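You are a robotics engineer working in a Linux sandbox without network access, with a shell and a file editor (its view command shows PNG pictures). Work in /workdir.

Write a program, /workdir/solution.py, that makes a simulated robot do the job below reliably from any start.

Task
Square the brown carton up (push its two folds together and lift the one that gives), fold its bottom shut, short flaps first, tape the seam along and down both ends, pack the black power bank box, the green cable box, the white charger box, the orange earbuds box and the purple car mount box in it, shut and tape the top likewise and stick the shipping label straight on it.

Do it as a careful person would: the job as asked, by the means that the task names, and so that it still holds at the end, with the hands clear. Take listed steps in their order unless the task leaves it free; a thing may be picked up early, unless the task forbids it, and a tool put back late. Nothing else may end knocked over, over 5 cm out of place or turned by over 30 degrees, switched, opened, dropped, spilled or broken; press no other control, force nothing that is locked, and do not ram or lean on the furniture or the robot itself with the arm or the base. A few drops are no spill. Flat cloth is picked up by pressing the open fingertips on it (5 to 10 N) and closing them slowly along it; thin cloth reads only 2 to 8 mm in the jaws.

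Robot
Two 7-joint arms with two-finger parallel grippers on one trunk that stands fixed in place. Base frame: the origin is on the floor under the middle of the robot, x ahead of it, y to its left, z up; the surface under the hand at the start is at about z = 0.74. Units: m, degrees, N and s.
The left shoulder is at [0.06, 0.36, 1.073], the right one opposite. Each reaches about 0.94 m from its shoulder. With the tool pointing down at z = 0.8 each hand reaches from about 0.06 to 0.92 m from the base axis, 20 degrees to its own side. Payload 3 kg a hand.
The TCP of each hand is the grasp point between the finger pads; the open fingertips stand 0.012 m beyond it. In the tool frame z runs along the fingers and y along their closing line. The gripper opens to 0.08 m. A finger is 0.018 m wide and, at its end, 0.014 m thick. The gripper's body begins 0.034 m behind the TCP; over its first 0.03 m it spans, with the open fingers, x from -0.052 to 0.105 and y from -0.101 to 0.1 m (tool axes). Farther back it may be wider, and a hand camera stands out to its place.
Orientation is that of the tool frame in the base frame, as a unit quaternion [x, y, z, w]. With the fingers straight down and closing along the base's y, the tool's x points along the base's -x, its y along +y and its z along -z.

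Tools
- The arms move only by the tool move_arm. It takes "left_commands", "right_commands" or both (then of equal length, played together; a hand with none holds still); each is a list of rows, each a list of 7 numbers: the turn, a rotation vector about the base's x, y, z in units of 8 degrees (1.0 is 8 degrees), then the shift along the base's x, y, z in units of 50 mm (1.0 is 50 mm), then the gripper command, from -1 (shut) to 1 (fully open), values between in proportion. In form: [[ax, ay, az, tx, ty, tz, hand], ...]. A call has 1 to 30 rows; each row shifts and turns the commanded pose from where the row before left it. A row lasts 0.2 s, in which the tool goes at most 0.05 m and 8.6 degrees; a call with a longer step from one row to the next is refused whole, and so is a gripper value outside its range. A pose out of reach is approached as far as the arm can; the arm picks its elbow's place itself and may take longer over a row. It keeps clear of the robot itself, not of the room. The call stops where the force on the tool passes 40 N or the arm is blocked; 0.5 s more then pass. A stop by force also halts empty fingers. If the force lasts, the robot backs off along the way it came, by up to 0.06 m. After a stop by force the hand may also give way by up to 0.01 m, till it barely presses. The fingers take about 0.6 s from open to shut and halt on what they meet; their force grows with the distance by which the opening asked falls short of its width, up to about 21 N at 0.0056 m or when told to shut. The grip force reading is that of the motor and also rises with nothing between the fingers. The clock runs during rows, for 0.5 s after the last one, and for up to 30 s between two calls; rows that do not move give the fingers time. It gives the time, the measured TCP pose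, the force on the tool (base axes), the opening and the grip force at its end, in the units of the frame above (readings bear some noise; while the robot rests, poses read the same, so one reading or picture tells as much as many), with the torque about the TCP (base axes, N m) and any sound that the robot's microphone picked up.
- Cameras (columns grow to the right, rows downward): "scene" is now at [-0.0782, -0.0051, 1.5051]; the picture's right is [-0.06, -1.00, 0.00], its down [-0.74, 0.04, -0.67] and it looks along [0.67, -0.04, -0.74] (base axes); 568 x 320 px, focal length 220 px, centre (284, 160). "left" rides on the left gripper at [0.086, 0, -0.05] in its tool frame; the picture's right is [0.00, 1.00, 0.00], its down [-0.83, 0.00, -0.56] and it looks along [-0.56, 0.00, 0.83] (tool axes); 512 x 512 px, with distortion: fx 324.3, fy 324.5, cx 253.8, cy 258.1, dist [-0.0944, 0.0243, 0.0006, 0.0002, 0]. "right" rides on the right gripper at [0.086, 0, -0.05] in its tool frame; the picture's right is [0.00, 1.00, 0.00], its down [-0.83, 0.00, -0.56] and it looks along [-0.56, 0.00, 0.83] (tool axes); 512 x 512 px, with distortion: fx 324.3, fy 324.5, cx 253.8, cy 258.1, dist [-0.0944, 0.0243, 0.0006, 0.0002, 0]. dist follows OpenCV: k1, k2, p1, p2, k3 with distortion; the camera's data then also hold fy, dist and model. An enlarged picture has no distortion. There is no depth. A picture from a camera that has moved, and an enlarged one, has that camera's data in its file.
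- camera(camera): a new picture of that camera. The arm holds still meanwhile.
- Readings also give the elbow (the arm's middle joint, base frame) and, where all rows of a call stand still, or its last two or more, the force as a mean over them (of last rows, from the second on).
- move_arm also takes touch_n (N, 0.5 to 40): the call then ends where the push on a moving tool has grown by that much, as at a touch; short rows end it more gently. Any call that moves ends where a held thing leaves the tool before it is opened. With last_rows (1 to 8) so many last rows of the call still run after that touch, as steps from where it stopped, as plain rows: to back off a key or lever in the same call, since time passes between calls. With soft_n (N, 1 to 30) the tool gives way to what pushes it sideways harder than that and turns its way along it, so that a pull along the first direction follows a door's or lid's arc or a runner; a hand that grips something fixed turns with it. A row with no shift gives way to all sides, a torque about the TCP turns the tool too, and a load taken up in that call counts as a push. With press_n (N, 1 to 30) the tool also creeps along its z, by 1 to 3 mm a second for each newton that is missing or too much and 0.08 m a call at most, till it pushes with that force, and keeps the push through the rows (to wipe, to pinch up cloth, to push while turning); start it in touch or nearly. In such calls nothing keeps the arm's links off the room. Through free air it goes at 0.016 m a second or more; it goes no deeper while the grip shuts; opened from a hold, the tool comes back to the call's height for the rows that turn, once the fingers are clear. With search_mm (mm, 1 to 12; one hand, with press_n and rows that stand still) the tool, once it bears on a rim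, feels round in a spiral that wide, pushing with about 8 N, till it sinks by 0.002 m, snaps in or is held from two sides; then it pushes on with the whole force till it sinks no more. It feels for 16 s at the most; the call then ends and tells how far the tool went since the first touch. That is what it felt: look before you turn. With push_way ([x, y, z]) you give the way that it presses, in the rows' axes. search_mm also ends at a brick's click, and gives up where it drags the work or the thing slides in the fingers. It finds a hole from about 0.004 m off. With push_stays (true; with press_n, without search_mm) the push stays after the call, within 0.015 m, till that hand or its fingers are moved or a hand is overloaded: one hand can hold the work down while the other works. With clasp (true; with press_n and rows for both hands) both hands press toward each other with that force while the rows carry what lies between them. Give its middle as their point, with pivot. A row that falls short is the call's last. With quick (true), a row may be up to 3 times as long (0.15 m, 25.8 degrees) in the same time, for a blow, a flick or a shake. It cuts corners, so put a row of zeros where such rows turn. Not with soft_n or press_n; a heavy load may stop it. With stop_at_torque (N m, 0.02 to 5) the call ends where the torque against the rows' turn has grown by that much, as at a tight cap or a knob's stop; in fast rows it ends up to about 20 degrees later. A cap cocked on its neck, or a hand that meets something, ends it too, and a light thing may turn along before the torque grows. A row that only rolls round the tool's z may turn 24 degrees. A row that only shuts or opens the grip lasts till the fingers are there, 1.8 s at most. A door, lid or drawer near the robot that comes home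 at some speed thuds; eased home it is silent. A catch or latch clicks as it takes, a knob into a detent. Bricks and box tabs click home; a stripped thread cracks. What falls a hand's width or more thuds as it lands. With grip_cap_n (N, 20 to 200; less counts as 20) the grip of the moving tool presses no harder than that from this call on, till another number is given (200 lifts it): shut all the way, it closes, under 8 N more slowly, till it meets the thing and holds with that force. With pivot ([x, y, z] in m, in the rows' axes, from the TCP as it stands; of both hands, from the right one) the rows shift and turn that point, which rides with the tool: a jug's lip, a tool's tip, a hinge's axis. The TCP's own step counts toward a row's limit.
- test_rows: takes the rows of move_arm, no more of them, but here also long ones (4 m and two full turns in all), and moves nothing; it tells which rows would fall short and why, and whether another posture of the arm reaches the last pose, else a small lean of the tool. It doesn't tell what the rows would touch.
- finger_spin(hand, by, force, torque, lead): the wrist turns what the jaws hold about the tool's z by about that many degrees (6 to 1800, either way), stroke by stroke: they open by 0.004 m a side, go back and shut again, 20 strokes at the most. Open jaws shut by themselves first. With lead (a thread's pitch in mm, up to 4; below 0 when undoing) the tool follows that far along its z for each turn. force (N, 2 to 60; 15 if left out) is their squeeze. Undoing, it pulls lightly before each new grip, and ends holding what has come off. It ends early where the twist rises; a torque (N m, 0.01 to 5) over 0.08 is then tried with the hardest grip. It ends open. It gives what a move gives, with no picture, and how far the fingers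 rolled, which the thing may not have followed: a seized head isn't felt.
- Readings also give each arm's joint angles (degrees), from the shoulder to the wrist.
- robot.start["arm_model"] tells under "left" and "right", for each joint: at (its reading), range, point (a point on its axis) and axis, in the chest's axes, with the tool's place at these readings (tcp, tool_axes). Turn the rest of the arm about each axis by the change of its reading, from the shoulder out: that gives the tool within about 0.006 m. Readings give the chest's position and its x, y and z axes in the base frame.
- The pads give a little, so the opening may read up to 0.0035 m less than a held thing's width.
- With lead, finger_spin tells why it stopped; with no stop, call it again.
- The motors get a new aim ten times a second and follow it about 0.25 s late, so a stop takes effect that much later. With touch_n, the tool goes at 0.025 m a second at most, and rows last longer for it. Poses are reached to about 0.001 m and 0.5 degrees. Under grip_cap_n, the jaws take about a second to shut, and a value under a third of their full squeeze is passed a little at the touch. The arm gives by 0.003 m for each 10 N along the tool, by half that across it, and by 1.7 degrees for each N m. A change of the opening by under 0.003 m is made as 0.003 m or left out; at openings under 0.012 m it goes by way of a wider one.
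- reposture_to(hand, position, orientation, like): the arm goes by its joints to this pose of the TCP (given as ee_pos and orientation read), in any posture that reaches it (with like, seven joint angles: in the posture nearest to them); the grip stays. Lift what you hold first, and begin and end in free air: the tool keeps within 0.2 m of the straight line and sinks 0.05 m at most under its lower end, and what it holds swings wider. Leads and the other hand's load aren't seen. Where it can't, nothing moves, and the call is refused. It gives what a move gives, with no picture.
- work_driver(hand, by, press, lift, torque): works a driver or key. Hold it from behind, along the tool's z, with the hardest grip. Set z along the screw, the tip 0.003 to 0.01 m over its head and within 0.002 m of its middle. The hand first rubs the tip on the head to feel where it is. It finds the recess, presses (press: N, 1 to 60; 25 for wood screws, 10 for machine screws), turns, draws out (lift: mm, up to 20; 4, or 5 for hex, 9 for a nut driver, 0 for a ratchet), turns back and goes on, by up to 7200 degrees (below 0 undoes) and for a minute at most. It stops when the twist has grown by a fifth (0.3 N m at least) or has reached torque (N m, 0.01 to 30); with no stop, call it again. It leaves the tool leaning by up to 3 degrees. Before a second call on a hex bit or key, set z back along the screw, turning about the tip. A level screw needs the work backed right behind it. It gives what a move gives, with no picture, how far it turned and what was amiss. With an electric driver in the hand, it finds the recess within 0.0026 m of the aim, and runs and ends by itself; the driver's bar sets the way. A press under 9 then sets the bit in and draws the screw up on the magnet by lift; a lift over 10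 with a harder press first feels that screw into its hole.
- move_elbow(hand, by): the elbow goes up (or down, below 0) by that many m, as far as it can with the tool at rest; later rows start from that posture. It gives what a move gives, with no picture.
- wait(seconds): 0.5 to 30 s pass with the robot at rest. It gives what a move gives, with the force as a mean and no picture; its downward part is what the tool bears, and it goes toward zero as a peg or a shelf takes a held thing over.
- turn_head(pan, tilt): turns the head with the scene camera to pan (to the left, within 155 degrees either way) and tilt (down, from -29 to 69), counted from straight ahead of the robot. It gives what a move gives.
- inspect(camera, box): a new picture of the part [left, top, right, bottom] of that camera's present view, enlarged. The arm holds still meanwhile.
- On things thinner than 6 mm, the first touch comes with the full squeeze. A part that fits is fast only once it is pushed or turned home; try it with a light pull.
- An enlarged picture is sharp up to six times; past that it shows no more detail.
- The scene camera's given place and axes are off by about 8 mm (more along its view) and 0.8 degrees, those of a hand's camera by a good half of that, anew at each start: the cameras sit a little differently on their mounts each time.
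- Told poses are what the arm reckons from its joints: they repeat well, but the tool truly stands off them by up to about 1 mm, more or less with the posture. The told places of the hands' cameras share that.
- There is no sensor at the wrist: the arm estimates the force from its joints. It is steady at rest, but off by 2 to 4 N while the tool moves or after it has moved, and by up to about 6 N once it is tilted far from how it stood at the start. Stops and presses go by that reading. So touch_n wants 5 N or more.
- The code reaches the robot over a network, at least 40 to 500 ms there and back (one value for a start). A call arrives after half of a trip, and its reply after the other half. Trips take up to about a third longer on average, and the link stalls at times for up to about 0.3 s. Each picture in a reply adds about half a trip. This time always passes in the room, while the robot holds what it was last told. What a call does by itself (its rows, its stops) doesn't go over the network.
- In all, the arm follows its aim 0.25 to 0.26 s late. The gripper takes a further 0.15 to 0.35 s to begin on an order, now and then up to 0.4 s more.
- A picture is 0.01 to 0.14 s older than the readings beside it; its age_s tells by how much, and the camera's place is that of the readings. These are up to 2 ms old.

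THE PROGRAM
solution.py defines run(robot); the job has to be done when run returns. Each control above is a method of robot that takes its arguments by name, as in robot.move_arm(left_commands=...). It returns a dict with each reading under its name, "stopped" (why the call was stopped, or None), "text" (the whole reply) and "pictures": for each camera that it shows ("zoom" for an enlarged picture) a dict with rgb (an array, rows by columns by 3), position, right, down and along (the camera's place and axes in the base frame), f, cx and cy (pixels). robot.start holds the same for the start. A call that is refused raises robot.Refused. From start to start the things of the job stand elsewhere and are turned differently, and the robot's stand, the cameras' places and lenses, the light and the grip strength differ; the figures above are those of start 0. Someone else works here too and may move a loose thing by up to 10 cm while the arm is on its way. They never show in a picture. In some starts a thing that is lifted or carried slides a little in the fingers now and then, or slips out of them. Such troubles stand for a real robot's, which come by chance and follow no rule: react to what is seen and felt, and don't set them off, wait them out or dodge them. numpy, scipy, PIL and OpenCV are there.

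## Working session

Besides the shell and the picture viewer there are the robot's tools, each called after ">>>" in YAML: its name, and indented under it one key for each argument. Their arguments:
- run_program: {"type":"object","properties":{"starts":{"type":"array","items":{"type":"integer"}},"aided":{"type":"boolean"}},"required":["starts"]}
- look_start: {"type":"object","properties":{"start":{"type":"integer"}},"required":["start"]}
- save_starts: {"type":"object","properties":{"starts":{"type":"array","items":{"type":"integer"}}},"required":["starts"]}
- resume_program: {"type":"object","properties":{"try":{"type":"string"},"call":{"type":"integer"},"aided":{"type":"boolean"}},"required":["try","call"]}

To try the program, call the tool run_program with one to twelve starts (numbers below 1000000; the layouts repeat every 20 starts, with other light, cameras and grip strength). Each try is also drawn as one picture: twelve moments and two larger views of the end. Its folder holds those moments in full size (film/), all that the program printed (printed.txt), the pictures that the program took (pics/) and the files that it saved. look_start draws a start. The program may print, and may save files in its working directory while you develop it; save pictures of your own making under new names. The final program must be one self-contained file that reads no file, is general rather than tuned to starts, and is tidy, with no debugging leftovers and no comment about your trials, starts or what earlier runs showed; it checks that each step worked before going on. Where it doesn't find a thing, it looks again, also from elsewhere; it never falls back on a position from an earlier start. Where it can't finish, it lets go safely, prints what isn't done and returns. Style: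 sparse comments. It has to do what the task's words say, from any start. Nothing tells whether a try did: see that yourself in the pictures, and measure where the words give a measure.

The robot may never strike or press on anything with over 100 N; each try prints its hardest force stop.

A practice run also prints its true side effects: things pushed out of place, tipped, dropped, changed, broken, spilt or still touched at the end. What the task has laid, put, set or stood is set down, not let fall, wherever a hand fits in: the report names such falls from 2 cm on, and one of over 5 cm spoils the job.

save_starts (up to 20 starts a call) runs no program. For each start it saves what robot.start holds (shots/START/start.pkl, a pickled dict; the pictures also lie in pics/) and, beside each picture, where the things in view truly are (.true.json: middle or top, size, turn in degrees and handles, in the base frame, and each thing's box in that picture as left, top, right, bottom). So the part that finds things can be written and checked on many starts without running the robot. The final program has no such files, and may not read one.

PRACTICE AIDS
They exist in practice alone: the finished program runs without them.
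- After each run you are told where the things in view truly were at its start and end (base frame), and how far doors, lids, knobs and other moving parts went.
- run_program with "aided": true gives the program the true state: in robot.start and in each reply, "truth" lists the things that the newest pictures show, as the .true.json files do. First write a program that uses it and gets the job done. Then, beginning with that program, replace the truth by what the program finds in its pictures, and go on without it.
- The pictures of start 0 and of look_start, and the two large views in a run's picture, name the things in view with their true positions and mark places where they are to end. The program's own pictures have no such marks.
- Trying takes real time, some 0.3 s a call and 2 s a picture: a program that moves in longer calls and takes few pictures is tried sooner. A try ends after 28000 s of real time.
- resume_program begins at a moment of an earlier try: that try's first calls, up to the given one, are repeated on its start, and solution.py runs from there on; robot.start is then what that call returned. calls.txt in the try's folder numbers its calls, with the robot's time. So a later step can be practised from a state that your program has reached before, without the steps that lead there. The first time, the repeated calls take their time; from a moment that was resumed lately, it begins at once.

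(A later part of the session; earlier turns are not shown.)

>>> run_program:
  starts: [25,27,43,44,57,61,62,66,69,73,74,76]
  aided: true

```text
start 25: the program ran to its end; ended at 248 s after 129 calls; force stops 0; side effects: none; picture: runs/091_start25/film.png
truly, at the start (base frame, m): brown carton middle [0.476, 0.013, 0.742], turned -89.0 degrees; black power bank box middle [0.438, 0.255, 0.762], turned -96.0 degrees; brown carton inside top [0.432, 0.012, 0.818], turned -89.0 degrees; green cable box middle [0.531, 0.359, 0.76], turned -96.0 degrees; white charger box middle [0.556, 0.247, 0.765], turned -94.0 degrees; orange earbuds box middle [0.646, 0.35, 0.763], turned -94.0 degrees; purple car mount box middle [0.653, 0.24, 0.765], turned -92.0 degrees; shipping label middle [0.508, -0.497, 0.815], turned -89.0 degrees; picking mat middle [0.542, 0.303, 0.744], turned -94.0 degrees; brown carton back top flap middle [0.568, -0.135, 0.751], turned to 0.0 degrees (shut 90.0, open 0.0); brown carton back wall middle [0.48, -0.137, 0.751], turned to 178.0 degrees (shut 90.0, open 0.0); brown carton front top flap middle [0.565, 0.015, 0.742], turned to 0.0 degrees (shut 90.0, open 0.0); brown carton back bottom flap middle [0.391, -0.139, 0.751], turned to 0.0 degrees (shut 90.0, open 0.0); brown carton left top flap middle [0.56, 0.05, 0.748], turned to 0.0 degrees (shut 90.0, open 0.0); brown carton left wall middle [0.476, 0.048, 0.748], turned to 2.0 degrees (shut 90.0, open 0.0); red tape gun middle [0.523, -0.318, 0.769], turned 6.0 degrees
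truly, at the end (base frame, m): brown carton middle [0.469, 0.025, 0.742], turned -87.0 degrees; black power bank box middle [0.438, 0.255, 0.762], turned -96.0 degrees; brown carton inside top [0.424, 0.023, 0.818], turned -87.0 degrees; green cable box middle [0.531, 0.359, 0.76], turned -96.0 degrees; white charger box middle [0.556, 0.247, 0.765], turned -94.0 degrees; orange earbuds box middle [0.646, 0.35, 0.763], turned -94.0 degrees; purple car mount box middle [0.653, 0.24, 0.765], turned -92.0 degrees; shipping label middle [0.508, -0.497, 0.815], turned -89.0 degrees; red tape gun middle [0.521, -0.297, 0.769], turned 5.0 degrees; brown carton right wall middle [0.479, -0.16, 0.744], turned to 2.0 degrees (shut 90.0, open 0.0); label feeder middle [0.534, -0.496, 0.777], turned -89.0 degrees; brown carton right bottom flap middle [0.394, -0.164, 0.744], turned to -0.0 degrees (shut 90.0, open 0.0); brown carton back wall middle [0.477, -0.124, 0.751], turned to 178.0 degrees (shut 90.0, open 0.0); brown carton back top flap middle [0.566, -0.12, 0.751], turned to 0.0 degrees (shut 90.0, open 0.0); brown carton back bottom flap middle [0.389, -0.129, 0.751], turned to 0.0 degrees (shut 90.0, open 0.0); brown carton front top flap middle [0.558, 0.03, 0.742], turned to 0.0 degrees (shut 90.0, open 0.0)
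truly, parts that move: brown carton back top flap turns from 90 (shut) to 0 (open) degrees: 0 at the start, 0 to 0 on the way, 0 at the end; brown carton back wall turns from 90 (shut) to 0 (open) degrees: 178 at the start, 178 to 178 on the way, 178 at the end; brown carton front top flap turns from 90 (shut) to 0 (open) degrees: 0 at the start, 0 to 0 on the way, 0 at the end; brown carton back bottom flap turns from 90 (shut) to 0 (open) degrees: 0 at the start, 0 to 0 on the way, 0 at the end; brown carton left top flap turns from 90 (shut) to 0 (open) degrees: 0 at the start, 0 to 0 on the way, 0 at the end; brown carton left wall turns from 90 (shut) to 0 (open) degrees: 2 at the start, 2 to 2 on the way, 2 at the end; brown carton front bottom flap turns from 90 (shut) to 0 (open) degrees: 0 at the start, 0 to 0 on the way, 0 at the end; brown carton right wall turns from 90 (shut) to 0 (open) degrees: 2 at the start, 2 to 2 on the way, 2 at the end
0.0 [[-13,-13,[-35,-17,0]],[-13,-13,[-34,-17,1]],[-16,-16,[-34,-17,1]],[-16,-16,[-35,-17,1]],[-18,-18,[-36,-16,2]],[-15,-15,[-35,-17,0]]] []

start 27: the program crashed; ended at 3 s after 2 calls; force stops 0; side effects: none; picture: runs/091_start27/film.png
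truly, at the start (base frame, m): brown carton middle [0.601, 0.043, 0.742], turned -86.0 degrees; black power bank box middle [0.525, 0.261, 0.762], turned -97.0 degrees; brown carton inside top [0.556, 0.04, 0.818], turned -86.0 degrees; green cable box middle [0.62, 0.362, 0.76], turned -97.0 degrees; white charger box middle [0.642, 0.249, 0.765], turned -95.0 degrees; orange earbuds box middle [0.735, 0.351, 0.763], turned -95.0 degrees; purple car mount box middle [0.739, 0.24, 0.765], turned -93.0 degrees; shipping label middle [0.623, -0.502, 0.815], turned -92.0 degrees; brown carton back bottom flap middle [0.522, -0.112, 0.751], turned to 0.0 degrees (shut 90.0, open 0.0); brown carton front bottom flap middle [0.512, 0.037, 0.742], turned to 0.0 degrees (shut 90.0, open 0.0); brown carton back wall middle [0.611, -0.106, 0.751], turned to 178.0 degrees (shut 90.0, open 0.0); brown carton left bottom flap middle [0.514, 0.073, 0.748], turned to 0.0 degrees (shut 90.0, open 0.0); brown carton left wall middle [0.599, 0.078, 0.748], turned to 2.0 degrees (shut 90.0, open 0.0); brown carton back top flap middle [0.699, -0.101, 0.751], turned to 0.0 degrees (shut 90.0, open 0.0); picking mat middle [0.63, 0.306, 0.744], turned -95.0 degrees; brown carton front top flap middle [0.69, 0.049, 0.742], turned to 0.0 degrees (shut 90.0, open 0.0)
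truly, at the end (base frame, m): brown carton middle [0.601, 0.043, 0.742], turned -86.0 degrees; black power bank box middle [0.525, 0.261, 0.762], turned -97.0 degrees; brown carton inside top [0.556, 0.04, 0.818], turned -86.0 degrees; green cable box middle [0.62, 0.362, 0.76], turned -97.0 degrees; white charger box middle [0.642, 0.249, 0.765], turned -95.0 degrees; orange earbuds box middle [0.735, 0.351, 0.763], turned -95.0 degrees; purple car mount box middle [0.739, 0.24, 0.765], turned -93.0 degrees; shipping label middle [0.623, -0.502, 0.815], turned -92.0 degrees; brown carton back bottom flap middle [0.522, -0.112, 0.751], turned to 0.0 degrees (shut 90.0, open 0.0); brown carton front bottom flap middle [0.512, 0.037, 0.742], turned to 0.0 degrees (shut 90.0, open 0.0); brown carton back wall middle [0.611, -0.106, 0.751], turned to 178.0 degrees (shut 90.0, open 0.0); brown carton left bottom flap middle [0.514, 0.073, 0.748], turned to 0.0 degrees (shut 90.0, open 0.0); brown carton left wall middle [0.599, 0.078, 0.748], turned to 2.0 degrees (shut 90.0, open 0.0); brown carton back top flap middle [0.699, -0.101, 0.751], turned to 0.0 degrees (shut 90.0, open 0.0); brown carton front top flap middle [0.69, 0.049, 0.742], turned to 0.0 degrees (shut 90.0, open 0.0); brown carton left top flap middle [0.683, 0.084, 0.748], turned to 0.0 degrees (shut 90.0, open 0.0)
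truly, parts that move: brown carton back bottom flap turns from 90 (shut) to 0 (open) degrees: 0 at the start, 0 to 0 on the way, 0 at the end; brown carton front bottom flap turns from 90 (shut) to 0 (open) degrees: 0 at the start, 0 to 0 on the way, 0 at the end; brown carton back wall turns from 90 (shut) to 0 (open) degrees: 178 at the start, 178 to 178 on the way, 178 at the end; brown carton left bottom flap turns from 90 (shut) to 0 (open) degrees: 0 at the start, 0 to 0 on the way, 0 at the end; brown carton left wall turns from 90 (shut) to 0 (open) degrees: 2 at the start, 2 to 2 on the way, 2 at the end; brown carton back top flap turns from 90 (shut) to 0 (open) degrees: 0 at the start, 0 to 0 on the way, 0 at the end; brown carton front top flap turns from 90 (shut) to 0 (open) degrees: 0 at the start, 0 to 0 on the way, 0 at the end; brown carton left top flap turns from 90 (shut) to 0 (open) degrees: 0 at the start, 0 to 0 on the way, 0 at the end
Traceback (most recent call last):
  File "solution.py", line 64, in run
    b.edge = 0.28 + 0.05 * round((t['red tape gun']['centre'][0] - 0.48) / 0.05)
                                  ~^^^^^^^^^^^^^^^^
KeyError: 'red tape gun'

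start 43: the program ran to its end; ended at 196 s after 119 calls; force stops 0; side effects: none; picture: runs/091_start43/film.png
truly, at the start (base frame, m): brown carton middle [0.609, -0.03, 0.742], turned -91.0 degrees; black power bank box middle [0.485, 0.193, 0.762], turned -90.0 degrees; brown carton inside top [0.565, -0.03, 0.818], turned -91.0 degrees; green cable box middle [0.566, 0.306, 0.76], turned -90.0 degrees; white charger box middle [0.603, 0.197, 0.765], turned -88.0 degrees; orange earbuds box middle [0.681, 0.31, 0.763], turned -88.0 degrees; purple car mount box middle [0.7, 0.2, 0.765], turned -86.0 degrees; shipping label middle [0.598, -0.551, 0.815], turned -96.0 degrees; picking mat middle [0.583, 0.251, 0.744], turned -88.0 degrees; red tape gun middle [0.596, -0.371, 0.769], turned 13.0 degrees; brown carton back wall middle [0.607, -0.18, 0.751], turned to 178.0 degrees (shut 90.0, open 0.0); brown carton back top flap middle [0.696, -0.181, 0.751], turned to 0.0 degrees (shut 90.0, open 0.0); brown carton back bottom flap middle [0.519, -0.179, 0.751], turned to 0.0 degrees (shut 90.0, open 0.0); brown carton left wall middle [0.61, 0.005, 0.748], turned to 2.0 degrees (shut 90.0, open 0.0); brown carton left bottom flap middle [0.525, 0.006, 0.748], turned to 0.0 degrees (shut 90.0, open 0.0); brown carton left top flap middle [0.695, 0.004, 0.748], turned to 0.0 degrees (shut 90.0, open 0.0)
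truly, at the end (base frame, m): brown carton middle [0.608, -0.017, 0.742], turned -91.0 degrees; black power bank box middle [0.485, 0.193, 0.762], turned -90.0 degrees; brown carton inside top [0.563, -0.016, 0.818], turned -91.0 degrees; green cable box middle [0.566, 0.306, 0.76], turned -90.0 degrees; white charger box middle [0.603, 0.197, 0.765], turned -88.0 degrees; orange earbuds box middle [0.681, 0.31, 0.763], turned -88.0 degrees; purple car mount box middle [0.7, 0.2, 0.765], turned -86.0 degrees; shipping label middle [0.598, -0.551, 0.815], turned -96.0 degrees; red tape gun middle [0.593, -0.349, 0.769], turned 12.0 degrees; label feeder middle [0.624, -0.554, 0.777], turned -96.0 degrees; brown carton right wall middle [0.605, -0.202, 0.744], turned to 2.0 degrees (shut 90.0, open 0.0); brown carton right bottom flap middle [0.52, -0.201, 0.744], turned to 0.0 degrees (shut 90.0, open 0.0); brown carton back wall middle [0.606, -0.167, 0.751], turned to 178.0 degrees (shut 90.0, open 0.0); brown carton back bottom flap middle [0.517, -0.166, 0.751], turned to 0.0 degrees (shut 90.0, open 0.0); brown carton back top flap middle [0.695, -0.168, 0.751], turned to 0.0 degrees (shut 90.0, open 0.0); brown carton front bottom flap middle [0.519, -0.016, 0.742], turned to 0.0 degrees (shut 90.0, open 0.0)
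truly, parts that move: brown carton back wall turns from 90 (shut) to 0 (open) degrees: 178 at the start, 178 to 178 on the way, 178 at the end; brown carton back top flap turns from 90 (shut) to 0 (open) degrees: 0 at the start, 0 to 0 on the way, 0 at the end; brown carton back bottom flap turns from 90 (shut) to 0 (open) degrees: 0 at the start, 0 to 0 on the way, 0 at the end; brown carton left wall turns from 90 (shut) to 0 (open) degrees: 2 at the start, 2 to 2 on the way, 2 at the end; brown carton left bottom flap turns from 90 (shut) to 0 (open) degrees: 0 at the start, 0 to 0 on the way, 0 at the end; brown carton left top flap turns from 90 (shut) to 0 (open) degrees: 0 at the start, 0 to 0 on the way, 0 at the end; brown carton front top flap turns from 90 (shut) to 0 (open) degrees: 0 at the start, 0 to 0 on the way, 0 at the end; brown carton front bottom flap turns from 90 (shut) to 0 (open) degrees: 0 at the start, 0 to 0 on the way, 0 at the end
0.0 ['#15stoppedinrow5(righthand):theheldthingleftthetool;thecomma',([0.589,-0.356,0.769],13.0,0),[-14,-13,[-34,-16,0]],[-11,-11,[-33,-17,0]],[-12,-12,[-34,-16,0]],[-10,-9,[-32,-17,2]],[-9,-9,[-32,-17,1]]] []

start 44: the program ran to its end; ended at 174 s after 105 calls; force stops 3, the hardest at 40 N; side effects: none; picture: runs/091_start44/film.png
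truly, at the start (base frame, m): brown carton middle [0.655, 0.14, 0.742], turned -90.0 degrees; black power bank box middle [0.585, 0.35, 0.762], turned -92.0 degrees; brown carton inside top [0.61, 0.14, 0.818], turned -90.0 degrees; green cable box middle [0.67, 0.46, 0.76], turned -92.0 degrees; white charger box middle [0.703, 0.35, 0.765], turned -90.0 degrees; orange earbuds box middle [0.785, 0.46, 0.763], turned -90.0 degrees; purple car mount box middle [0.8, 0.35, 0.765], turned -88.0 degrees; shipping label middle [0.674, -0.395, 0.815], turned -90.0 degrees; brown carton back wall middle [0.655, -0.01, 0.751], turned to 178.0 degrees (shut 90.0, open 0.0); brown carton back top flap middle [0.744, -0.01, 0.751], turned to 0.0 degrees (shut 90.0, open 0.0); brown carton back bottom flap middle [0.566, -0.01, 0.751], turned to 0.0 degrees (shut 90.0, open 0.0); red tape gun middle [0.68, -0.235, 0.769], turned 10.0 degrees; brown carton front top flap middle [0.744, 0.14, 0.742], turned to 0.0 degrees (shut 90.0, open 0.0); brown carton left wall middle [0.655, 0.175, 0.748], turned to 2.0 degrees (shut 90.0, open 0.0); brown carton front bottom flap middle [0.566, 0.14, 0.742], turned to 0.0 degrees (shut 90.0, open 0.0); brown carton left top flap middle [0.74, 0.175, 0.748], turned to 0.0 degrees (shut 90.0, open 0.0)
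truly, at the end (base frame, m): brown carton middle [0.655, 0.14, 0.742], turned -90.0 degrees; black power bank box middle [0.585, 0.35, 0.762], turned -92.0 degrees; brown carton inside top [0.61, 0.14, 0.818], turned -90.0 degrees; green cable box middle [0.67, 0.46, 0.76], turned -92.0 degrees; white charger box middle [0.703, 0.35, 0.765], turned -90.0 degrees; orange earbuds box middle [0.785, 0.46, 0.763], turned -90.0 degrees; purple car mount box middle [0.8, 0.35, 0.765], turned -88.0 degrees; shipping label middle [0.674, -0.396, 0.815], turned -90.0 degrees; red tape gun middle [0.678, -0.215, 0.769], turned 9.0 degrees; label feeder middle [0.7, -0.396, 0.777], turned -90.0 degrees; brown carton right wall middle [0.655, -0.045, 0.744], turned to 2.0 degrees (shut 90.0, open 0.0); brown carton right bottom flap middle [0.57, -0.045, 0.744], turned to -0.0 degrees (shut 90.0, open 0.0); brown carton right top flap middle [0.74, -0.045, 0.744], turned to -0.0 degrees (shut 90.0, open 0.0); brown carton back wall middle [0.655, -0.01, 0.751], turned to 178.0 degrees (shut 90.0, open 0.0); brown carton back bottom flap middle [0.566, -0.01, 0.751], turned to 0.0 degrees (shut 90.0, open 0.0); brown carton back top flap middle [0.744, -0.01, 0.751], turned to 0.0 degrees (shut 90.0, open 0.0)
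truly, parts that move: brown carton back wall turns from 90 (shut) to 0 (open) degrees: 178 at the start, 178 to 178 on the way, 178 at the end; brown carton back top flap turns from 90 (shut) to 0 (open) degrees: 0 at the start, 0 to 0 on the way, 0 at the end; brown carton back bottom flap turns from 90 (shut) to 0 (open) degrees: 0 at the start, 0 to 0 on the way, 0 at the end; brown carton front top flap turns from 90 (shut) to 0 (open) degrees: 0 at the start, 0 to 0 on the way, 0 at the end; brown carton left wall turns from 90 (shut) to 0 (open) degrees: 2 at the start, 2 to 2 on the way, 2 at the end; brown carton front bottom flap turns from 90 (shut) to 0 (open) degrees: 0 at the start, 0 to 0 on the way, 0 at the end; brown carton left top flap turns from 90 (shut) to 0 (open) degrees: 0 at the start, 0 to 0 on the way, 0 at the end; brown carton right bottom flap turns from 90 (shut) to 0 (open) degrees: -0 at the start, -0 to -0 on the way, -0 at the end
0.0 [[-6,-6,[-39,-17,1]],'#33stoppedinrow6(righthand):theforceonthetoolpasseditslimit',([0.678,-0.216,0.769],9.0,0),[-8,-7,[-37,-17,3]],'#61stoppedinrow6(righthand):theforceonthetoolpasseditslimit',([0.679,-0.215,0.769],9.0,0),'#81stoppedinrow9(righthand):theforceonthetoolpasseditslimit',([0.679,-0.218,0.769],10.0,0),[-6,-6,[-38,-16,4]]] []

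start 57: the program crashed; ended at 2 s after 2 calls; force stops 0; side effects: none; picture: runs/091_start57/film.png
truly, at the start (base frame, m): brown carton middle [0.401, 0.025, 0.742], turned -65.0 degrees; black power bank box middle [0.397, 0.256, 0.762], turned -94.0 degrees; brown carton inside top [0.361, 0.006, 0.818], turned -65.0 degrees; green cable box middle [0.485, 0.363, 0.76], turned -94.0 degrees; white charger box middle [0.515, 0.252, 0.765], turned -92.0 degrees; orange earbuds box middle [0.6, 0.359, 0.763], turned -92.0 degrees; purple car mount box middle [0.611, 0.249, 0.765], turned -90.0 degrees; shipping label middle [0.479, -0.507, 0.815], turned -83.0 degrees; brown carton back wall middle [0.465, -0.11, 0.751], turned to 178.0 degrees (shut 90.0, open 0.0); brown carton back top flap middle [0.545, -0.072, 0.751], turned to 0.0 degrees (shut 90.0, open 0.0); picking mat middle [0.498, 0.308, 0.744], turned -92.0 degrees; brown carton back bottom flap middle [0.385, -0.148, 0.751], turned to 0.0 degrees (shut 90.0, open 0.0); brown carton front top flap middle [0.481, 0.063, 0.742], turned to 0.0 degrees (shut 90.0, open 0.0); brown carton left wall middle [0.386, 0.057, 0.748], turned to 2.0 degrees (shut 90.0, open 0.0); brown carton left top flap middle [0.463, 0.093, 0.748], turned to 0.0 degrees (shut 90.0, open 0.0); brown carton front bottom flap middle [0.321, -0.013, 0.742], turned to 0.0 degrees (shut 90.0, open 0.0)
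truly, at the end (base frame, m): brown carton middle [0.401, 0.025, 0.742], turned -65.0 degrees; black power bank box middle [0.397, 0.256, 0.762], turned -94.0 degrees; brown carton inside top [0.361, 0.006, 0.818], turned -65.0 degrees; green cable box middle [0.485, 0.363, 0.76], turned -94.0 degrees; white charger box middle [0.515, 0.252, 0.765], turned -92.0 degrees; orange earbuds box middle [0.6, 0.359, 0.763], turned -92.0 degrees; purple car mount box middle [0.611, 0.249, 0.765], turned -90.0 degrees; shipping label middle [0.479, -0.507, 0.815], turned -83.0 degrees; brown carton back wall middle [0.465, -0.11, 0.751], turned to 178.0 degrees (shut 90.0, open 0.0); brown carton back top flap middle [0.545, -0.072, 0.751], turned to 0.0 degrees (shut 90.0, open 0.0); brown carton back bottom flap middle [0.385, -0.148, 0.751], turned to 0.0 degrees (shut 90.0, open 0.0); brown carton front top flap middle [0.481, 0.063, 0.742], turned to 0.0 degrees (shut 90.0, open 0.0); brown carton left wall middle [0.386, 0.057, 0.748], turned to 2.0 degrees (shut 90.0, open 0.0); brown carton left top flap middle [0.463, 0.093, 0.748], turned to 0.0 degrees (shut 90.0, open 0.0); brown carton front bottom flap middle [0.321, -0.013, 0.742], turned to 0.0 degrees (shut 90.0, open 0.0); brown carton left bottom flap middle [0.309, 0.02, 0.748], turned to 0.0 degrees (shut 90.0, open 0.0)
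truly, parts that move: brown carton back wall turns from 90 (shut) to 0 (open) degrees: 178 at the start, 178 to 178 on the way, 178 at the end; brown carton back top flap turns from 90 (shut) to 0 (open) degrees: 0 at the start, 0 to 0 on the way, 0 at the end; brown carton back bottom flap turns from 90 (shut) to 0 (open) degrees: 0 at the start, 0 to 0 on the way, 0 at the end; brown carton front top flap turns from 90 (shut) to 0 (open) degrees: 0 at the start, 0 to 0 on the way, 0 at the end; brown carton left wall turns from 90 (shut) to 0 (open) degrees: 2 at the start, 2 to 2 on the way, 2 at the end; brown carton left top flap turns from 90 (shut) to 0 (open) degrees: 0 at the start, 0 to 0 on the way, 0 at the end; brown carton front bottom flap turns from 90 (shut) to 0 (open) degrees: 0 at the start, 0 to 0 on the way, 0 at the end; brown carton left bottom flap turns from 90 (shut) to 0 (open) degrees: 0 at the start, 0 to 0 on the way, 0 at the end
Traceback (most recent call last):
  File "solution.py", line 64, in run
    b.edge = 0.28 + 0.05 * round((t['red tape gun']['centre'][0] - 0.48) / 0.05)
                                  ~^^^^^^^^^^^^^^^^
KeyError: 'red tape gun'

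start 61: the program crashed; ended at 3 s after 2 calls; force stops 0; side effects: none; picture: runs/091_start61/film.png
truly, at the start (base frame, m): brown carton middle [0.556, 0.015, 0.742], turned -108.0 degrees; black power bank box middle [0.421, 0.267, 0.762], turned -99.0 degrees; brown carton inside top [0.513, 0.029, 0.818], turned -108.0 degrees; green cable box middle [0.518, 0.366, 0.76], turned -99.0 degrees; white charger box middle [0.538, 0.253, 0.765], turned -97.0 degrees; orange earbuds box middle [0.632, 0.353, 0.763], turned -97.0 degrees; purple car mount box middle [0.634, 0.242, 0.765], turned -95.0 degrees; shipping label middle [0.555, -0.501, 0.815], turned -86.0 degrees; picking mat middle [0.527, 0.31, 0.744], turned -97.0 degrees; brown carton back wall middle [0.51, -0.128, 0.751], turned to 178.0 degrees (shut 90.0, open 0.0); brown carton back bottom flap middle [0.426, -0.101, 0.751], turned to 0.0 degrees (shut 90.0, open 0.0); brown carton back top flap middle [0.595, -0.154, 0.751], turned to 0.0 degrees (shut 90.0, open 0.0); brown carton left wall middle [0.566, 0.049, 0.748], turned to 2.0 degrees (shut 90.0, open 0.0); brown carton front bottom flap middle [0.471, 0.042, 0.742], turned to 0.0 degrees (shut 90.0, open 0.0); brown carton front top flap middle [0.64, -0.012, 0.742], turned to 0.0 degrees (shut 90.0, open 0.0); brown carton left bottom flap middle [0.485, 0.074, 0.748], turned to 0.0 degrees (shut 90.0, open 0.0)
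truly, at the end (base frame, m): brown carton middle [0.556, 0.015, 0.742], turned -108.0 degrees; black power bank box middle [0.421, 0.267, 0.762], turned -99.0 degrees; brown carton inside top [0.513, 0.029, 0.818], turned -108.0 degrees; green cable box middle [0.518, 0.366, 0.76], turned -99.0 degrees; white charger box middle [0.538, 0.253, 0.765], turned -97.0 degrees; orange earbuds box middle [0.632, 0.353, 0.763], turned -97.0 degrees; purple car mount box middle [0.634, 0.242, 0.765], turned -95.0 degrees; shipping label middle [0.555, -0.501, 0.815], turned -86.0 degrees; brown carton back wall middle [0.51, -0.128, 0.751], turned to 178.0 degrees (shut 90.0, open 0.0); brown carton back bottom flap middle [0.426, -0.101, 0.751], turned to 0.0 degrees (shut 90.0, open 0.0); brown carton back top flap middle [0.595, -0.154, 0.751], turned to 0.0 degrees (shut 90.0, open 0.0); brown carton left wall middle [0.566, 0.049, 0.748], turned to 2.0 degrees (shut 90.0, open 0.0); brown carton front bottom flap middle [0.471, 0.042, 0.742], turned to 0.0 degrees (shut 90.0, open 0.0); brown carton front top flap middle [0.64, -0.012, 0.742], turned to 0.0 degrees (shut 90.0, open 0.0); brown carton left bottom flap middle [0.485, 0.074, 0.748], turned to 0.0 degrees (shut 90.0, open 0.0); brown carton left top flap middle [0.647, 0.023, 0.748], turned to 0.0 degrees (shut 90.0, open 0.0)
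truly, parts that move: brown carton back wall turns from 90 (shut) to 0 (open) degrees: 178 at the start, 178 to 178 on the way, 178 at the end; brown carton back bottom flap turns from 90 (shut) to 0 (open) degrees: 0 at the start, 0 to 0 on the way, 0 at the end; brown carton back top flap turns from 90 (shut) to 0 (open) degrees: 0 at the start, 0 to 0 on the way, 0 at the end; brown carton left wall turns from 90 (shut) to 0 (open) degrees: 2 at the start, 2 to 2 on the way, 2 at the end; brown carton front bottom flap turns from 90 (shut) to 0 (open) degrees: 0 at the start, 0 to 0 on the way, 0 at the end; brown carton front top flap turns from 90 (shut) to 0 (open) degrees: 0 at the start, 0 to 0 on the way, 0 at the end; brown carton left bottom flap turns from 90 (shut) to 0 (open) degrees: 0 at the start, 0 to 0 on the way, 0 at the end; brown carton left top flap turns from 90 (shut) to 0 (open) degrees: 0 at the start, 0 to 0 on the way, 0 at the end
Traceback (most recent call last):
  File "solution.py", line 64, in run
    b.edge = 0.28 + 0.05 * round((t['red tape gun']['centre'][0] - 0.48) / 0.05)
                                  ~^^^^^^^^^^^^^^^^
KeyError: 'red tape gun'

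start 62: the program ran to its end; ended at 107 s after 71 calls; force stops 6, the hardest at 40 N; side effects: none; picture: runs/091_start62/film.png
truly, at the start (base frame, m): brown carton middle [0.605, 0.14, 0.742], turned -90.0 degrees; black power bank box middle [0.535, 0.35, 0.762], turned -92.0 degrees; brown carton inside top [0.56, 0.14, 0.818], turned -90.0 degrees; green cable box middle [0.62, 0.46, 0.76], turned -92.0 degrees; white charger box middle [0.653, 0.35, 0.765], turned -90.0 degrees; orange earbuds box middle [0.735, 0.46, 0.763], turned -90.0 degrees; purple car mount box middle [0.75, 0.35, 0.765], turned -88.0 degrees; shipping label middle [0.624, -0.395, 0.815], turned -90.0 degrees; brown carton back wall middle [0.605, -0.01, 0.751], turned to 178.0 degrees (shut 90.0, open 0.0); brown carton back top flap middle [0.694, -0.01, 0.751], turned to 0.0 degrees (shut 90.0, open 0.0); brown carton back bottom flap middle [0.516, -0.01, 0.751], turned to 0.0 degrees (shut 90.0, open 0.0); red tape gun middle [0.63, -0.235, 0.769], turned 10.0 degrees; brown carton front top flap middle [0.694, 0.14, 0.742], turned to 0.0 degrees (shut 90.0, open 0.0); brown carton left wall middle [0.605, 0.175, 0.748], turned to 2.0 degrees (shut 90.0, open 0.0); brown carton front bottom flap middle [0.516, 0.14, 0.742], turned to 0.0 degrees (shut 90.0, open 0.0); brown carton left top flap middle [0.69, 0.175, 0.748], turned to 0.0 degrees (shut 90.0, open 0.0)
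truly, at the end (base frame, m): brown carton middle [0.605, 0.14, 0.742], turned -90.0 degrees; black power bank box middle [0.535, 0.35, 0.762], turned -92.0 degrees; brown carton inside top [0.56, 0.14, 0.818], turned -90.0 degrees; green cable box middle [0.62, 0.46, 0.76], turned -92.0 degrees; white charger box middle [0.653, 0.35, 0.765], turned -90.0 degrees; orange earbuds box middle [0.735, 0.46, 0.763], turned -90.0 degrees; purple car mount box middle [0.75, 0.35, 0.765], turned -88.0 degrees; shipping label middle [0.624, -0.396, 0.815], turned -90.0 degrees; label feeder middle [0.65, -0.395, 0.777], turned -90.0 degrees; picking mat middle [0.635, 0.405, 0.744], turned -90.0 degrees; brown carton left bottom flap middle [0.52, 0.175, 0.748], turned to 0.0 degrees (shut 90.0, open 0.0)
truly, parts that move: brown carton back wall turns from 90 (shut) to 0 (open) degrees: 178 at the start, 178 to 178 on the way, 178 at the end; brown carton back top flap turns from 90 (shut) to 0 (open) degrees: 0 at the start, 0 to 0 on the way, 0 at the end; brown carton back bottom flap turns from 90 (shut) to 0 (open) degrees: 0 at the start, 0 to 0 on the way, 0 at the end; brown carton front top flap turns from 90 (shut) to 0 (open) degrees: 0 at the start, 0 to 0 on the way, 0 at the end; brown carton left wall turns from 90 (shut) to 0 (open) degrees: 2 at the start, 2 to 2 on the way, 2 at the end; brown carton front bottom flap turns from 90 (shut) to 0 (open) degrees: 0 at the start, 0 to 0 on the way, 0 at the end; brown carton left top flap turns from 90 (shut) to 0 (open) degrees: 0 at the start, 0 to 0 on the way, 0 at the end; brown carton right bottom flap turns from 90 (shut) to 0 (open) degrees: -0 at the start, -0 to -0 on the way, -0 at the end
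0.0 ['#25stoppedinrow10(righthand):theforceonthetoolpasseditslimit',([0.628,-0.218,0.769],9.0,0),'#34stoppedinrow7(righthand):theforceonthetoolpasseditslimit',([0.628,-0.218,0.769],9.0,0),'#42stoppedinrow6(righthand):theforceonthetoolpasseditslimit',([0.628,-0.218,0.769],9.0,0),'#50stoppedinrow7(righthand):theforceonthetoolpasseditslimit',([0.628,-0.218,0.769],9.0,0),'#58stoppedinrow6(righthand):theforceonthetoolpasseditslimit',([0.628,-0.218,0.769],9.0,0),'#67stoppedinrow6(righthand):theforceonthetoolpasseditslimit',([0.628,-0.218,0.769],9.0,0)] []

start 66: the program crashed; ended at 5 s after 3 calls; force stops 0; side effects: none; picture: runs/091_start66/film.png
truly, at the start (base frame, m): brown carton middle [0.607, 0.155, 0.742], turned -84.0 degrees; black power bank box middle [0.588, 0.355, 0.762], turned -93.0 degrees; brown carton inside top [0.563, 0.15, 0.818], turned -84.0 degrees; green cable box middle [0.675, 0.463, 0.76], turned -93.0 degrees; white charger box middle [0.706, 0.352, 0.765], turned -91.0 degrees; orange earbuds box middle [0.79, 0.461, 0.763], turned -91.0 degrees; purple car mount box middle [0.803, 0.35, 0.765], turned -89.0 degrees; shipping label middle [0.693, -0.403, 0.815], turned -85.0 degrees; brown carton back bottom flap middle [0.534, -0.004, 0.751], turned to 0.0 degrees (shut 90.0, open 0.0); brown carton back wall middle [0.623, 0.005, 0.751], turned to 178.0 degrees (shut 90.0, open 0.0); brown carton front bottom flap middle [0.519, 0.145, 0.742], turned to 0.0 degrees (shut 90.0, open 0.0); brown carton left bottom flap middle [0.519, 0.181, 0.748], turned to 0.0 degrees (shut 90.0, open 0.0); brown carton back top flap middle [0.711, 0.015, 0.751], turned to 0.0 degrees (shut 90.0, open 0.0); brown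 carton left wall middle [0.604, 0.189, 0.748], turned to 2.0 degrees (shut 90.0, open 0.0)
truly, at the end (base frame, m): brown carton middle [0.607, 0.155, 0.742], turned -84.0 degrees; black power bank box middle [0.588, 0.355, 0.762], turned -93.0 degrees; brown carton inside top [0.563, 0.15, 0.818], turned -84.0 degrees; green cable box middle [0.675, 0.463, 0.76], turned -93.0 degrees; white charger box middle [0.706, 0.352, 0.765], turned -91.0 degrees; orange earbuds box middle [0.79, 0.461, 0.763], turned -91.0 degrees; purple car mount box middle [0.803, 0.35, 0.765], turned -89.0 degrees; shipping label middle [0.693, -0.403, 0.815], turned -85.0 degrees; brown carton back bottom flap middle [0.534, -0.004, 0.751], turned to 0.0 degrees (shut 90.0, open 0.0); brown carton back wall middle [0.623, 0.005, 0.751], turned to 178.0 degrees (shut 90.0, open 0.0); brown carton front bottom flap middle [0.519, 0.145, 0.742], turned to 0.0 degrees (shut 90.0, open 0.0); brown carton left bottom flap middle [0.519, 0.181, 0.748], turned to 0.0 degrees (shut 90.0, open 0.0); brown carton back top flap middle [0.711, 0.015, 0.751], turned to 0.0 degrees (shut 90.0, open 0.0); brown carton left wall middle [0.604, 0.189, 0.748], turned to 2.0 degrees (shut 90.0, open 0.0)
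truly, parts that move: brown carton back bottom flap turns from 90 (shut) to 0 (open) degrees: 0 at the start, 0 to 0 on the way, 0 at the end; brown carton back wall turns from 90 (shut) to 0 (open) degrees: 178 at the start, 178 to 178 on the way, 178 at the end; brown carton front bottom flap turns from 90 (shut) to 0 (open) degrees: 0 at the start, 0 to 0 on the way, 0 at the end; brown carton left bottom flap turns from 90 (shut) to 0 (open) degrees: 0 at the start, 0 to 0 on the way, 0 at the end; brown carton back top flap turns from 90 (shut) to 0 (open) degrees: 0 at the start, 0 to 0 on the way, 0 at the end; brown carton left wall turns from 90 (shut) to 0 (open) degrees: 2 at the start, 2 to 2 on the way, 2 at the end
Traceback (most recent call last):
  File "solution.py", line 64, in run
    b.edge = 0.28 + 0.05 * round((t['red tape gun']['centre'][0] - 0.48) / 0.05)
                                  ~^^^^^^^^^^^^^^^^
KeyError: 'red tape gun'

start 69: the program ran to its end; ended at 278 s after 168 calls; force stops 0; side effects: none; picture: runs/091_start69/film.png
truly, at the start (base frame, m): black power bank box middle [0.484, 0.393, 0.762], turned -89.0 degrees; brown carton inside top [0.511, 0.191, 0.818], turned -111.0 degrees; green cable box middle [0.564, 0.507, 0.76], turned -89.0 degrees; white charger box middle [0.602, 0.399, 0.765], turned -87.0 degrees; orange earbuds box middle [0.679, 0.513, 0.763], turned -87.0 degrees; purple car mount box middle [0.699, 0.404, 0.765], turned -85.0 degrees; shipping label middle [0.557, -0.355, 0.815], turned -83.0 degrees; brown carton back top flap middle [0.583, 0.003, 0.751], turned to 0.0 degrees (shut 90.0, open 0.0); red tape gun middle [0.568, -0.194, 0.769], turned 5.0 degrees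; leaflet middle [0.89, 0.115, 0.873], turned -90.0 degrees; brown carton front top flap middle [0.636, 0.143, 0.742], turned to 0.0 degrees (shut 90.0, open 0.0); brown carton back wall middle [0.5, 0.035, 0.751], turned to 178.0 degrees (shut 90.0, open 0.0); brown carton left top flap middle [0.645, 0.177, 0.748], turned to 0.0 degrees (shut 90.0, open 0.0); brown carton left wall middle [0.565, 0.208, 0.748], turned to 2.0 degrees (shut 90.0, open 0.0); brown carton back bottom flap middle [0.417, 0.066, 0.751], turned to 0.0 degrees (shut 90.0, open 0.0); label feeder middle [0.583, -0.352, 0.777], turned -83.0 degrees
truly, at the end (base frame, m): black power bank box middle [0.484, 0.393, 0.762], turned -89.0 degrees; brown carton inside top [0.511, 0.192, 0.818], turned -111.0 degrees; green cable box middle [0.564, 0.507, 0.76], turned -89.0 degrees; white charger box middle [0.602, 0.399, 0.765], turned -87.0 degrees; orange earbuds box middle [0.679, 0.513, 0.763], turned -87.0 degrees; purple car mount box middle [0.699, 0.404, 0.765], turned -85.0 degrees; shipping label middle [0.558, -0.359, 0.815], turned -88.0 degrees; red tape gun middle [0.568, -0.174, 0.769], turned 4.0 degrees; label feeder middle [0.584, -0.358, 0.777], turned -88.0 degrees; brown carton right top flap middle [0.565, -0.027, 0.744], turned to -0.0 degrees (shut 90.0, open 0.0); brown carton back top flap middle [0.581, 0.004, 0.751], turned to 0.4 degrees (shut 90.0, open 0.0); brown carton right wall middle [0.486, 0.003, 0.744], turned to 2.0 degrees (shut 90.0, open 0.0); brown carton back wall middle [0.498, 0.036, 0.751], turned to 178.0 degrees (shut 90.0, open 0.0); brown carton back bottom flap middle [0.415, 0.069, 0.751], turned to 0.0 degrees (shut 90.0, open 0.0); brown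 carton front top flap middle [0.635, 0.144, 0.742], turned to 0.0 degrees (shut 90.0, open 0.0); brown carton left bottom flap middle [0.486, 0.24, 0.748], turned to 0.0 degrees (shut 90.0, open 0.0)
truly, parts that move: brown carton back top flap turns from 90 (shut) to 0 (open) degrees: 0 at the start, 0 to 0.4 on the way, 0.4 at the end; brown carton front top flap turns from 90 (shut) to 0 (open) degrees: 0 at the start, 0 to 0 on the way, 0 at the end; brown carton back wall turns from 90 (shut) to 0 (open) degrees: 178 at the start, 178 to 178 on the way, 178 at the end; brown carton left top flap turns from 90 (shut) to 0 (open) degrees: 0 at the start, 0 to 0 on the way, 0 at the end; brown carton left wall turns from 90 (shut) to 0 (open) degrees: 2 at the start, 2 to 2 on the way, 2 at the end; brown carton back bottom flap turns from 90 (shut) to 0 (open) degrees: 0 at the start, 0 to 0 on the way, 0 at the end; brown carton left bottom flap turns from 90 (shut) to 0 (open) degrees: 0 at the start, 0 to 0 on the way, 0 at the end; brown carton right top flap turns from 90 (shut) to 0 (open) degrees: -0 at the start, -0 to -0 on the way, -0 at the end
0.1 [[13,-6,[-41,-17,0]],[13,-7,[-46,-17,1]],[12,-8,[-46,-17,0]],[10,-9,[-44,-17,1]],[-5,-5,[-42,-17,1]],[10,-8,[-44,-17,1]]] []

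start 73: the program crashed; ended at 3 s after 2 calls; force stops 0; side effects: none; picture: runs/091_start73/film.png
truly, at the start (base frame, m): brown carton middle [0.488, 0.032, 0.742], turned -84.0 degrees; black power bank box middle [0.385, 0.25, 0.762], turned -92.0 degrees; brown carton inside top [0.443, 0.027, 0.818], turned -84.0 degrees; green cable box middle [0.47, 0.36, 0.76], turned -92.0 degrees; white charger box middle [0.503, 0.25, 0.765], turned -90.0 degrees; orange earbuds box middle [0.585, 0.36, 0.763], turned -90.0 degrees; purple car mount box middle [0.6, 0.25, 0.765], turned -88.0 degrees; shipping label middle [0.484, -0.496, 0.815], turned -92.0 degrees; brown carton back wall middle [0.504, -0.117, 0.751], turned to 178.0 degrees (shut 90.0, open 0.0); brown carton back bottom flap middle [0.416, -0.127, 0.751], turned to 0.0 degrees (shut 90.0, open 0.0); picking mat middle [0.485, 0.305, 0.744], turned -90.0 degrees; brown carton back top flap middle [0.592, -0.108, 0.751], turned to 0.0 degrees (shut 90.0, open 0.0); brown carton left wall middle [0.484, 0.067, 0.748], turned to 2.0 degrees (shut 90.0, open 0.0); brown carton front bottom flap middle [0.399, 0.022, 0.742], turned to 0.0 degrees (shut 90.0, open 0.0); brown carton left bottom flap middle [0.4, 0.058, 0.748], turned to 0.0 degrees (shut 90.0, open 0.0); brown carton front top flap middle [0.576, 0.042, 0.742], turned to 0.0 degrees (shut 90.0, open 0.0)
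truly, at the end (base frame, m): brown carton middle [0.488, 0.032, 0.742], turned -84.0 degrees; black power bank box middle [0.385, 0.25, 0.762], turned -92.0 degrees; brown carton inside top [0.443, 0.027, 0.818], turned -84.0 degrees; green cable box middle [0.47, 0.36, 0.76], turned -92.0 degrees; white charger box middle [0.503, 0.25, 0.765], turned -90.0 degrees; orange earbuds box middle [0.585, 0.36, 0.763], turned -90.0 degrees; purple car mount box middle [0.6, 0.25, 0.765], turned -88.0 degrees; shipping label middle [0.484, -0.496, 0.815], turned -92.0 degrees; brown carton back wall middle [0.504, -0.117, 0.751], turned to 178.0 degrees (shut 90.0, open 0.0); brown carton back bottom flap middle [0.416, -0.127, 0.751], turned to 0.0 degrees (shut 90.0, open 0.0); brown carton back top flap middle [0.592, -0.108, 0.751], turned to 0.0 degrees (shut 90.0, open 0.0); brown carton left wall middle [0.484, 0.067, 0.748], turned to 2.0 degrees (shut 90.0, open 0.0); brown carton front bottom flap middle [0.399, 0.022, 0.742], turned to 0.0 degrees (shut 90.0, open 0.0); brown carton left bottom flap middle [0.4, 0.058, 0.748], turned to 0.0 degrees (shut 90.0, open 0.0); brown carton front top flap middle [0.576, 0.042, 0.742], turned to 0.0 degrees (shut 90.0, open 0.0); brown carton left top flap middle [0.568, 0.076, 0.748], turned to 0.0 degrees (shut 90.0, open 0.0)
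truly, parts that move: brown carton back wall turns from 90 (shut) to 0 (open) degrees: 178 at the start, 178 to 178 on the way, 178 at the end; brown carton back bottom flap turns from 90 (shut) to 0 (open) degrees: 0 at the start, 0 to 0 on the way, 0 at the end; brown carton back top flap turns from 90 (shut) to 0 (open) degrees: 0 at the start, 0 to 0 on the way, 0 at the end; brown carton left wall turns from 90 (shut) to 0 (open) degrees: 2 at the start, 2 to 2 on the way, 2 at the end; brown carton front bottom flap turns from 90 (shut) to 0 (open) degrees: 0 at the start, 0 to 0 on the way, 0 at the end; brown carton left bottom flap turns from 90 (shut) to 0 (open) degrees: 0 at the start, 0 to 0 on the way, 0 at the end; brown carton front top flap turns from 90 (shut) to 0 (open) degrees: 0 at the start, 0 to 0 on the way, 0 at the end; brown carton left top flap turns from 90 (shut) to 0 (open) degrees: 0 at the start, 0 to 0 on the way, 0 at the end
Traceback (most recent call last):
  File "solution.py", line 64, in run
    b.edge = 0.28 + 0.05 * round((t['red tape gun']['centre'][0] - 0.48) / 0.05)
                                  ~^^^^^^^^^^^^^^^^
KeyError: 'red tape gun'

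start 74: the program crashed; ended at 3 s after 2 calls; force stops 0; side effects: none; picture: runs/091_start74/film.png
truly, at the start (base frame, m): brown carton middle [0.538, 0.192, 0.742], turned -106.0 degrees; black power bank box middle [0.478, 0.398, 0.762], turned -94.0 degrees; brown carton inside top [0.495, 0.204, 0.818], turned -106.0 degrees; green cable box middle [0.566, 0.505, 0.76], turned -94.0 degrees; white charger box middle [0.596, 0.395, 0.765], turned -92.0 degrees; orange earbuds box middle [0.681, 0.502, 0.763], turned -92.0 degrees; purple car mount box middle [0.693, 0.392, 0.765], turned -90.0 degrees; shipping label middle [0.562, -0.358, 0.815], turned -82.0 degrees; picking mat middle [0.58, 0.45, 0.744], turned -92.0 degrees; brown carton left bottom flap middle [0.466, 0.248, 0.748], turned to 0.0 degrees (shut 90.0, open 0.0); brown carton back bottom flap middle [0.412, 0.071, 0.751], turned to 0.0 degrees (shut 90.0, open 0.0); brown carton back wall middle [0.498, 0.047, 0.751], turned to 178.0 degrees (shut 90.0, open 0.0); brown carton left wall middle [0.548, 0.225, 0.748], turned to 2.0 degrees (shut 90.0, open 0.0); brown carton front bottom flap middle [0.453, 0.216, 0.742], turned to 0.0 degrees (shut 90.0, open 0.0); brown carton back top flap middle [0.583, 0.023, 0.751], turned to 0.0 degrees (shut 90.0, open 0.0); brown carton left top flap middle [0.629, 0.203, 0.748], turned to 0.0 degrees (shut 90.0, open 0.0)
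truly, at the end (base frame, m): brown carton middle [0.538, 0.192, 0.742], turned -106.0 degrees; black power bank box middle [0.478, 0.398, 0.762], turned -94.0 degrees; brown carton inside top [0.495, 0.204, 0.818], turned -106.0 degrees; green cable box middle [0.566, 0.505, 0.76], turned -94.0 degrees; white charger box middle [0.596, 0.395, 0.765], turned -92.0 degrees; orange earbuds box middle [0.681, 0.502, 0.763], turned -92.0 degrees; purple car mount box middle [0.693, 0.392, 0.765], turned -90.0 degrees; shipping label middle [0.562, -0.358, 0.815], turned -82.0 degrees; brown carton back bottom flap middle [0.412, 0.071, 0.751], turned to 0.0 degrees (shut 90.0, open 0.0); brown carton back wall middle [0.498, 0.047, 0.751], turned to 178.0 degrees (shut 90.0, open 0.0); brown carton back top flap middle [0.583, 0.023, 0.751], turned to 0.0 degrees (shut 90.0, open 0.0); brown carton front bottom flap middle [0.453, 0.216, 0.742], turned to 0.0 degrees (shut 90.0, open 0.0); brown carton left bottom flap middle [0.466, 0.248, 0.748], turned to 0.0 degrees (shut 90.0, open 0.0); brown carton left wall middle [0.548, 0.225, 0.748], turned to 2.0 degrees (shut 90.0, open 0.0); brown carton front top flap middle [0.624, 0.168, 0.742], turned to 0.0 degrees (shut 90.0, open 0.0); picking mat middle [0.58, 0.45, 0.744], turned -92.0 degrees
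truly, parts that move: brown carton left bottom flap turns from 90 (shut) to 0 (open) degrees: 0 at the start, 0 to 0 on the way, 0 at the end; brown carton back bottom flap turns from 90 (shut) to 0 (open) degrees: 0 at the start, 0 to 0 on the way, 0 at the end; brown carton back wall turns from 90 (shut) to 0 (open) degrees: 178 at the start, 178 to 178 on the way, 178 at the end; brown carton left wall turns from 90 (shut) to 0 (open) degrees: 2 at the start, 2 to 2 on the way, 2 at the end; brown carton front bottom flap turns from 90 (shut) to 0 (open) degrees: 0 at the start, 0 to 0 on the way, 0 at the end; brown carton back top flap turns from 90 (shut) to 0 (open) degrees: 0 at the start, 0 to 0 on the way, 0 at the end; brown carton left top flap turns from 90 (shut) to 0 (open) degrees: 0 at the start, 0 to 0 on the way, 0 at the end; brown carton front top flap turns from 90 (shut) to 0 (open) degrees: 0 at the start, 0 to 0 on the way, 0 at the end
Traceback (most recent call last):
  File "solution.py", line 64, in run
    b.edge = 0.28 + 0.05 * round((t['red tape gun']['centre'][0] - 0.48) / 0.05)
                                  ~^^^^^^^^^^^^^^^^
KeyError: 'red tape gun'

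start 76: the program ran to its end; ended at 191 s after 111 calls; force stops 6, the hardest at 40 N; side effects: tape gun is still touched; picture: runs/091_start76/film.png
truly, at the start (base frame, m): brown carton middle [0.455, 0.04, 0.742], turned -90.0 degrees; black power bank box middle [0.385, 0.25, 0.762], turned -92.0 degrees; brown carton inside top [0.41, 0.04, 0.818], turned -90.0 degrees; green cable box middle [0.47, 0.36, 0.76], turned -92.0 degrees; white charger box middle [0.503, 0.25, 0.765], turned -90.0 degrees; orange earbuds box middle [0.585, 0.36, 0.763], turned -90.0 degrees; purple car mount box middle [0.6, 0.25, 0.765], turned -88.0 degrees; shipping label middle [0.474, -0.495, 0.815], turned -90.0 degrees; brown carton back top flap middle [0.544, -0.11, 0.751], turned to 0.0 degrees (shut 90.0, open 0.0); brown carton back wall middle [0.455, -0.11, 0.751], turned to 178.0 degrees (shut 90.0, open 0.0); brown carton back bottom flap middle [0.366, -0.11, 0.751], turned to 0.0 degrees (shut 90.0, open 0.0); brown carton front top flap middle [0.544, 0.04, 0.742], turned to 0.0 degrees (shut 90.0, open 0.0); red tape gun middle [0.48, -0.335, 0.769], turned 10.0 degrees; brown carton left top flap middle [0.54, 0.075, 0.748], turned to 0.0 degrees (shut 90.0, open 0.0); leaflet middle [0.79, -0.035, 0.873], turned -90.0 degrees; brown carton left wall middle [0.455, 0.075, 0.748], turned to 2.0 degrees (shut 90.0, open 0.0)
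truly, at the end (base frame, m): brown carton middle [0.455, 0.04, 0.742], turned -90.0 degrees; black power bank box middle [0.385, 0.25, 0.762], turned -92.0 degrees; brown carton inside top [0.41, 0.04, 0.818], turned -90.0 degrees; green cable box middle [0.47, 0.36, 0.76], turned -92.0 degrees; white charger box middle [0.503, 0.25, 0.765], turned -90.0 degrees; orange earbuds box middle [0.585, 0.36, 0.763], turned -90.0 degrees; purple car mount box middle [0.6, 0.25, 0.765], turned -88.0 degrees; shipping label middle [0.473, -0.496, 0.815], turned -88.0 degrees; red tape gun middle [0.479, -0.315, 0.769], turned 10.0 degrees; label feeder middle [0.499, -0.496, 0.777], turned -88.0 degrees; brown carton right wall middle [0.455, -0.145, 0.744], turned to 2.0 degrees (shut 90.0, open 0.0); brown carton right top flap middle [0.54, -0.145, 0.744], turned to -0.0 degrees (shut 90.0, open 0.0); brown carton back wall middle [0.455, -0.11, 0.751], turned to 178.0 degrees (shut 90.0, open 0.0); brown carton back bottom flap middle [0.366, -0.11, 0.751], turned to 0.0 degrees (shut 90.0, open 0.0); brown carton back top flap middle [0.544, -0.11, 0.751], turned to 0.0 degrees (shut 90.0, open 0.0); brown carton front bottom flap middle [0.366, 0.04, 0.742], turned to 0.0 degrees (shut 90.0, open 0.0)
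truly, parts that move: brown carton back top flap turns from 90 (shut) to 0 (open) degrees: 0 at the start, 0 to 0 on the way, 0 at the end; brown carton back wall turns from 90 (shut) to 0 (open) degrees: 178 at the start, 178 to 178 on the way, 178 at the end; brown carton back bottom flap turns from 90 (shut) to 0 (open) degrees: 0 at the start, 0 to 0 on the way, 0 at the end; brown carton front top flap turns from 90 (shut) to 0 (open) degrees: 0 at the start, 0 to 0 on the way, 0 at the end; brown carton left top flap turns from 90 (shut) to 0 (open) degrees: 0 at the start, 0 to 0 on the way, 0 at the end; brown carton left wall turns from 90 (shut) to 0 (open) degrees: 2 at the start, 2 to 2 on the way, 2 at the end; brown carton front bottom flap turns from 90 (shut) to 0 (open) degrees: 0 at the start, 0 to 0 on the way, 0 at the end; brown carton right wall turns from 90 (shut) to 0 (open) degrees: 2 at the start, 2 to 2 on the way, 2 at the end
0.0 ['#13stoppedinrow7(righthand):theforceonthetoolpasseditslimit',([0.477,-0.315,0.769],8.0,0),'#34stoppedinrow9(righthand):theforceonthetoolpasseditslimit',([0.475,-0.314,0.769],8.0,0),'#54stoppedinrow10(righthand):theforceonthetoolpasseditslimit',([0.478,-0.313,0.769],8.0,0),'#82stoppedinrow9(righthand):theforceonthetoolpasseditslimit',([0.475,-0.316,0.769],7.0,0),'#110stoppedinrow9(righthand):theforceonthetoolpasseditslimit','stoppedinrow1(righthand):theforceontheto'] []
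```

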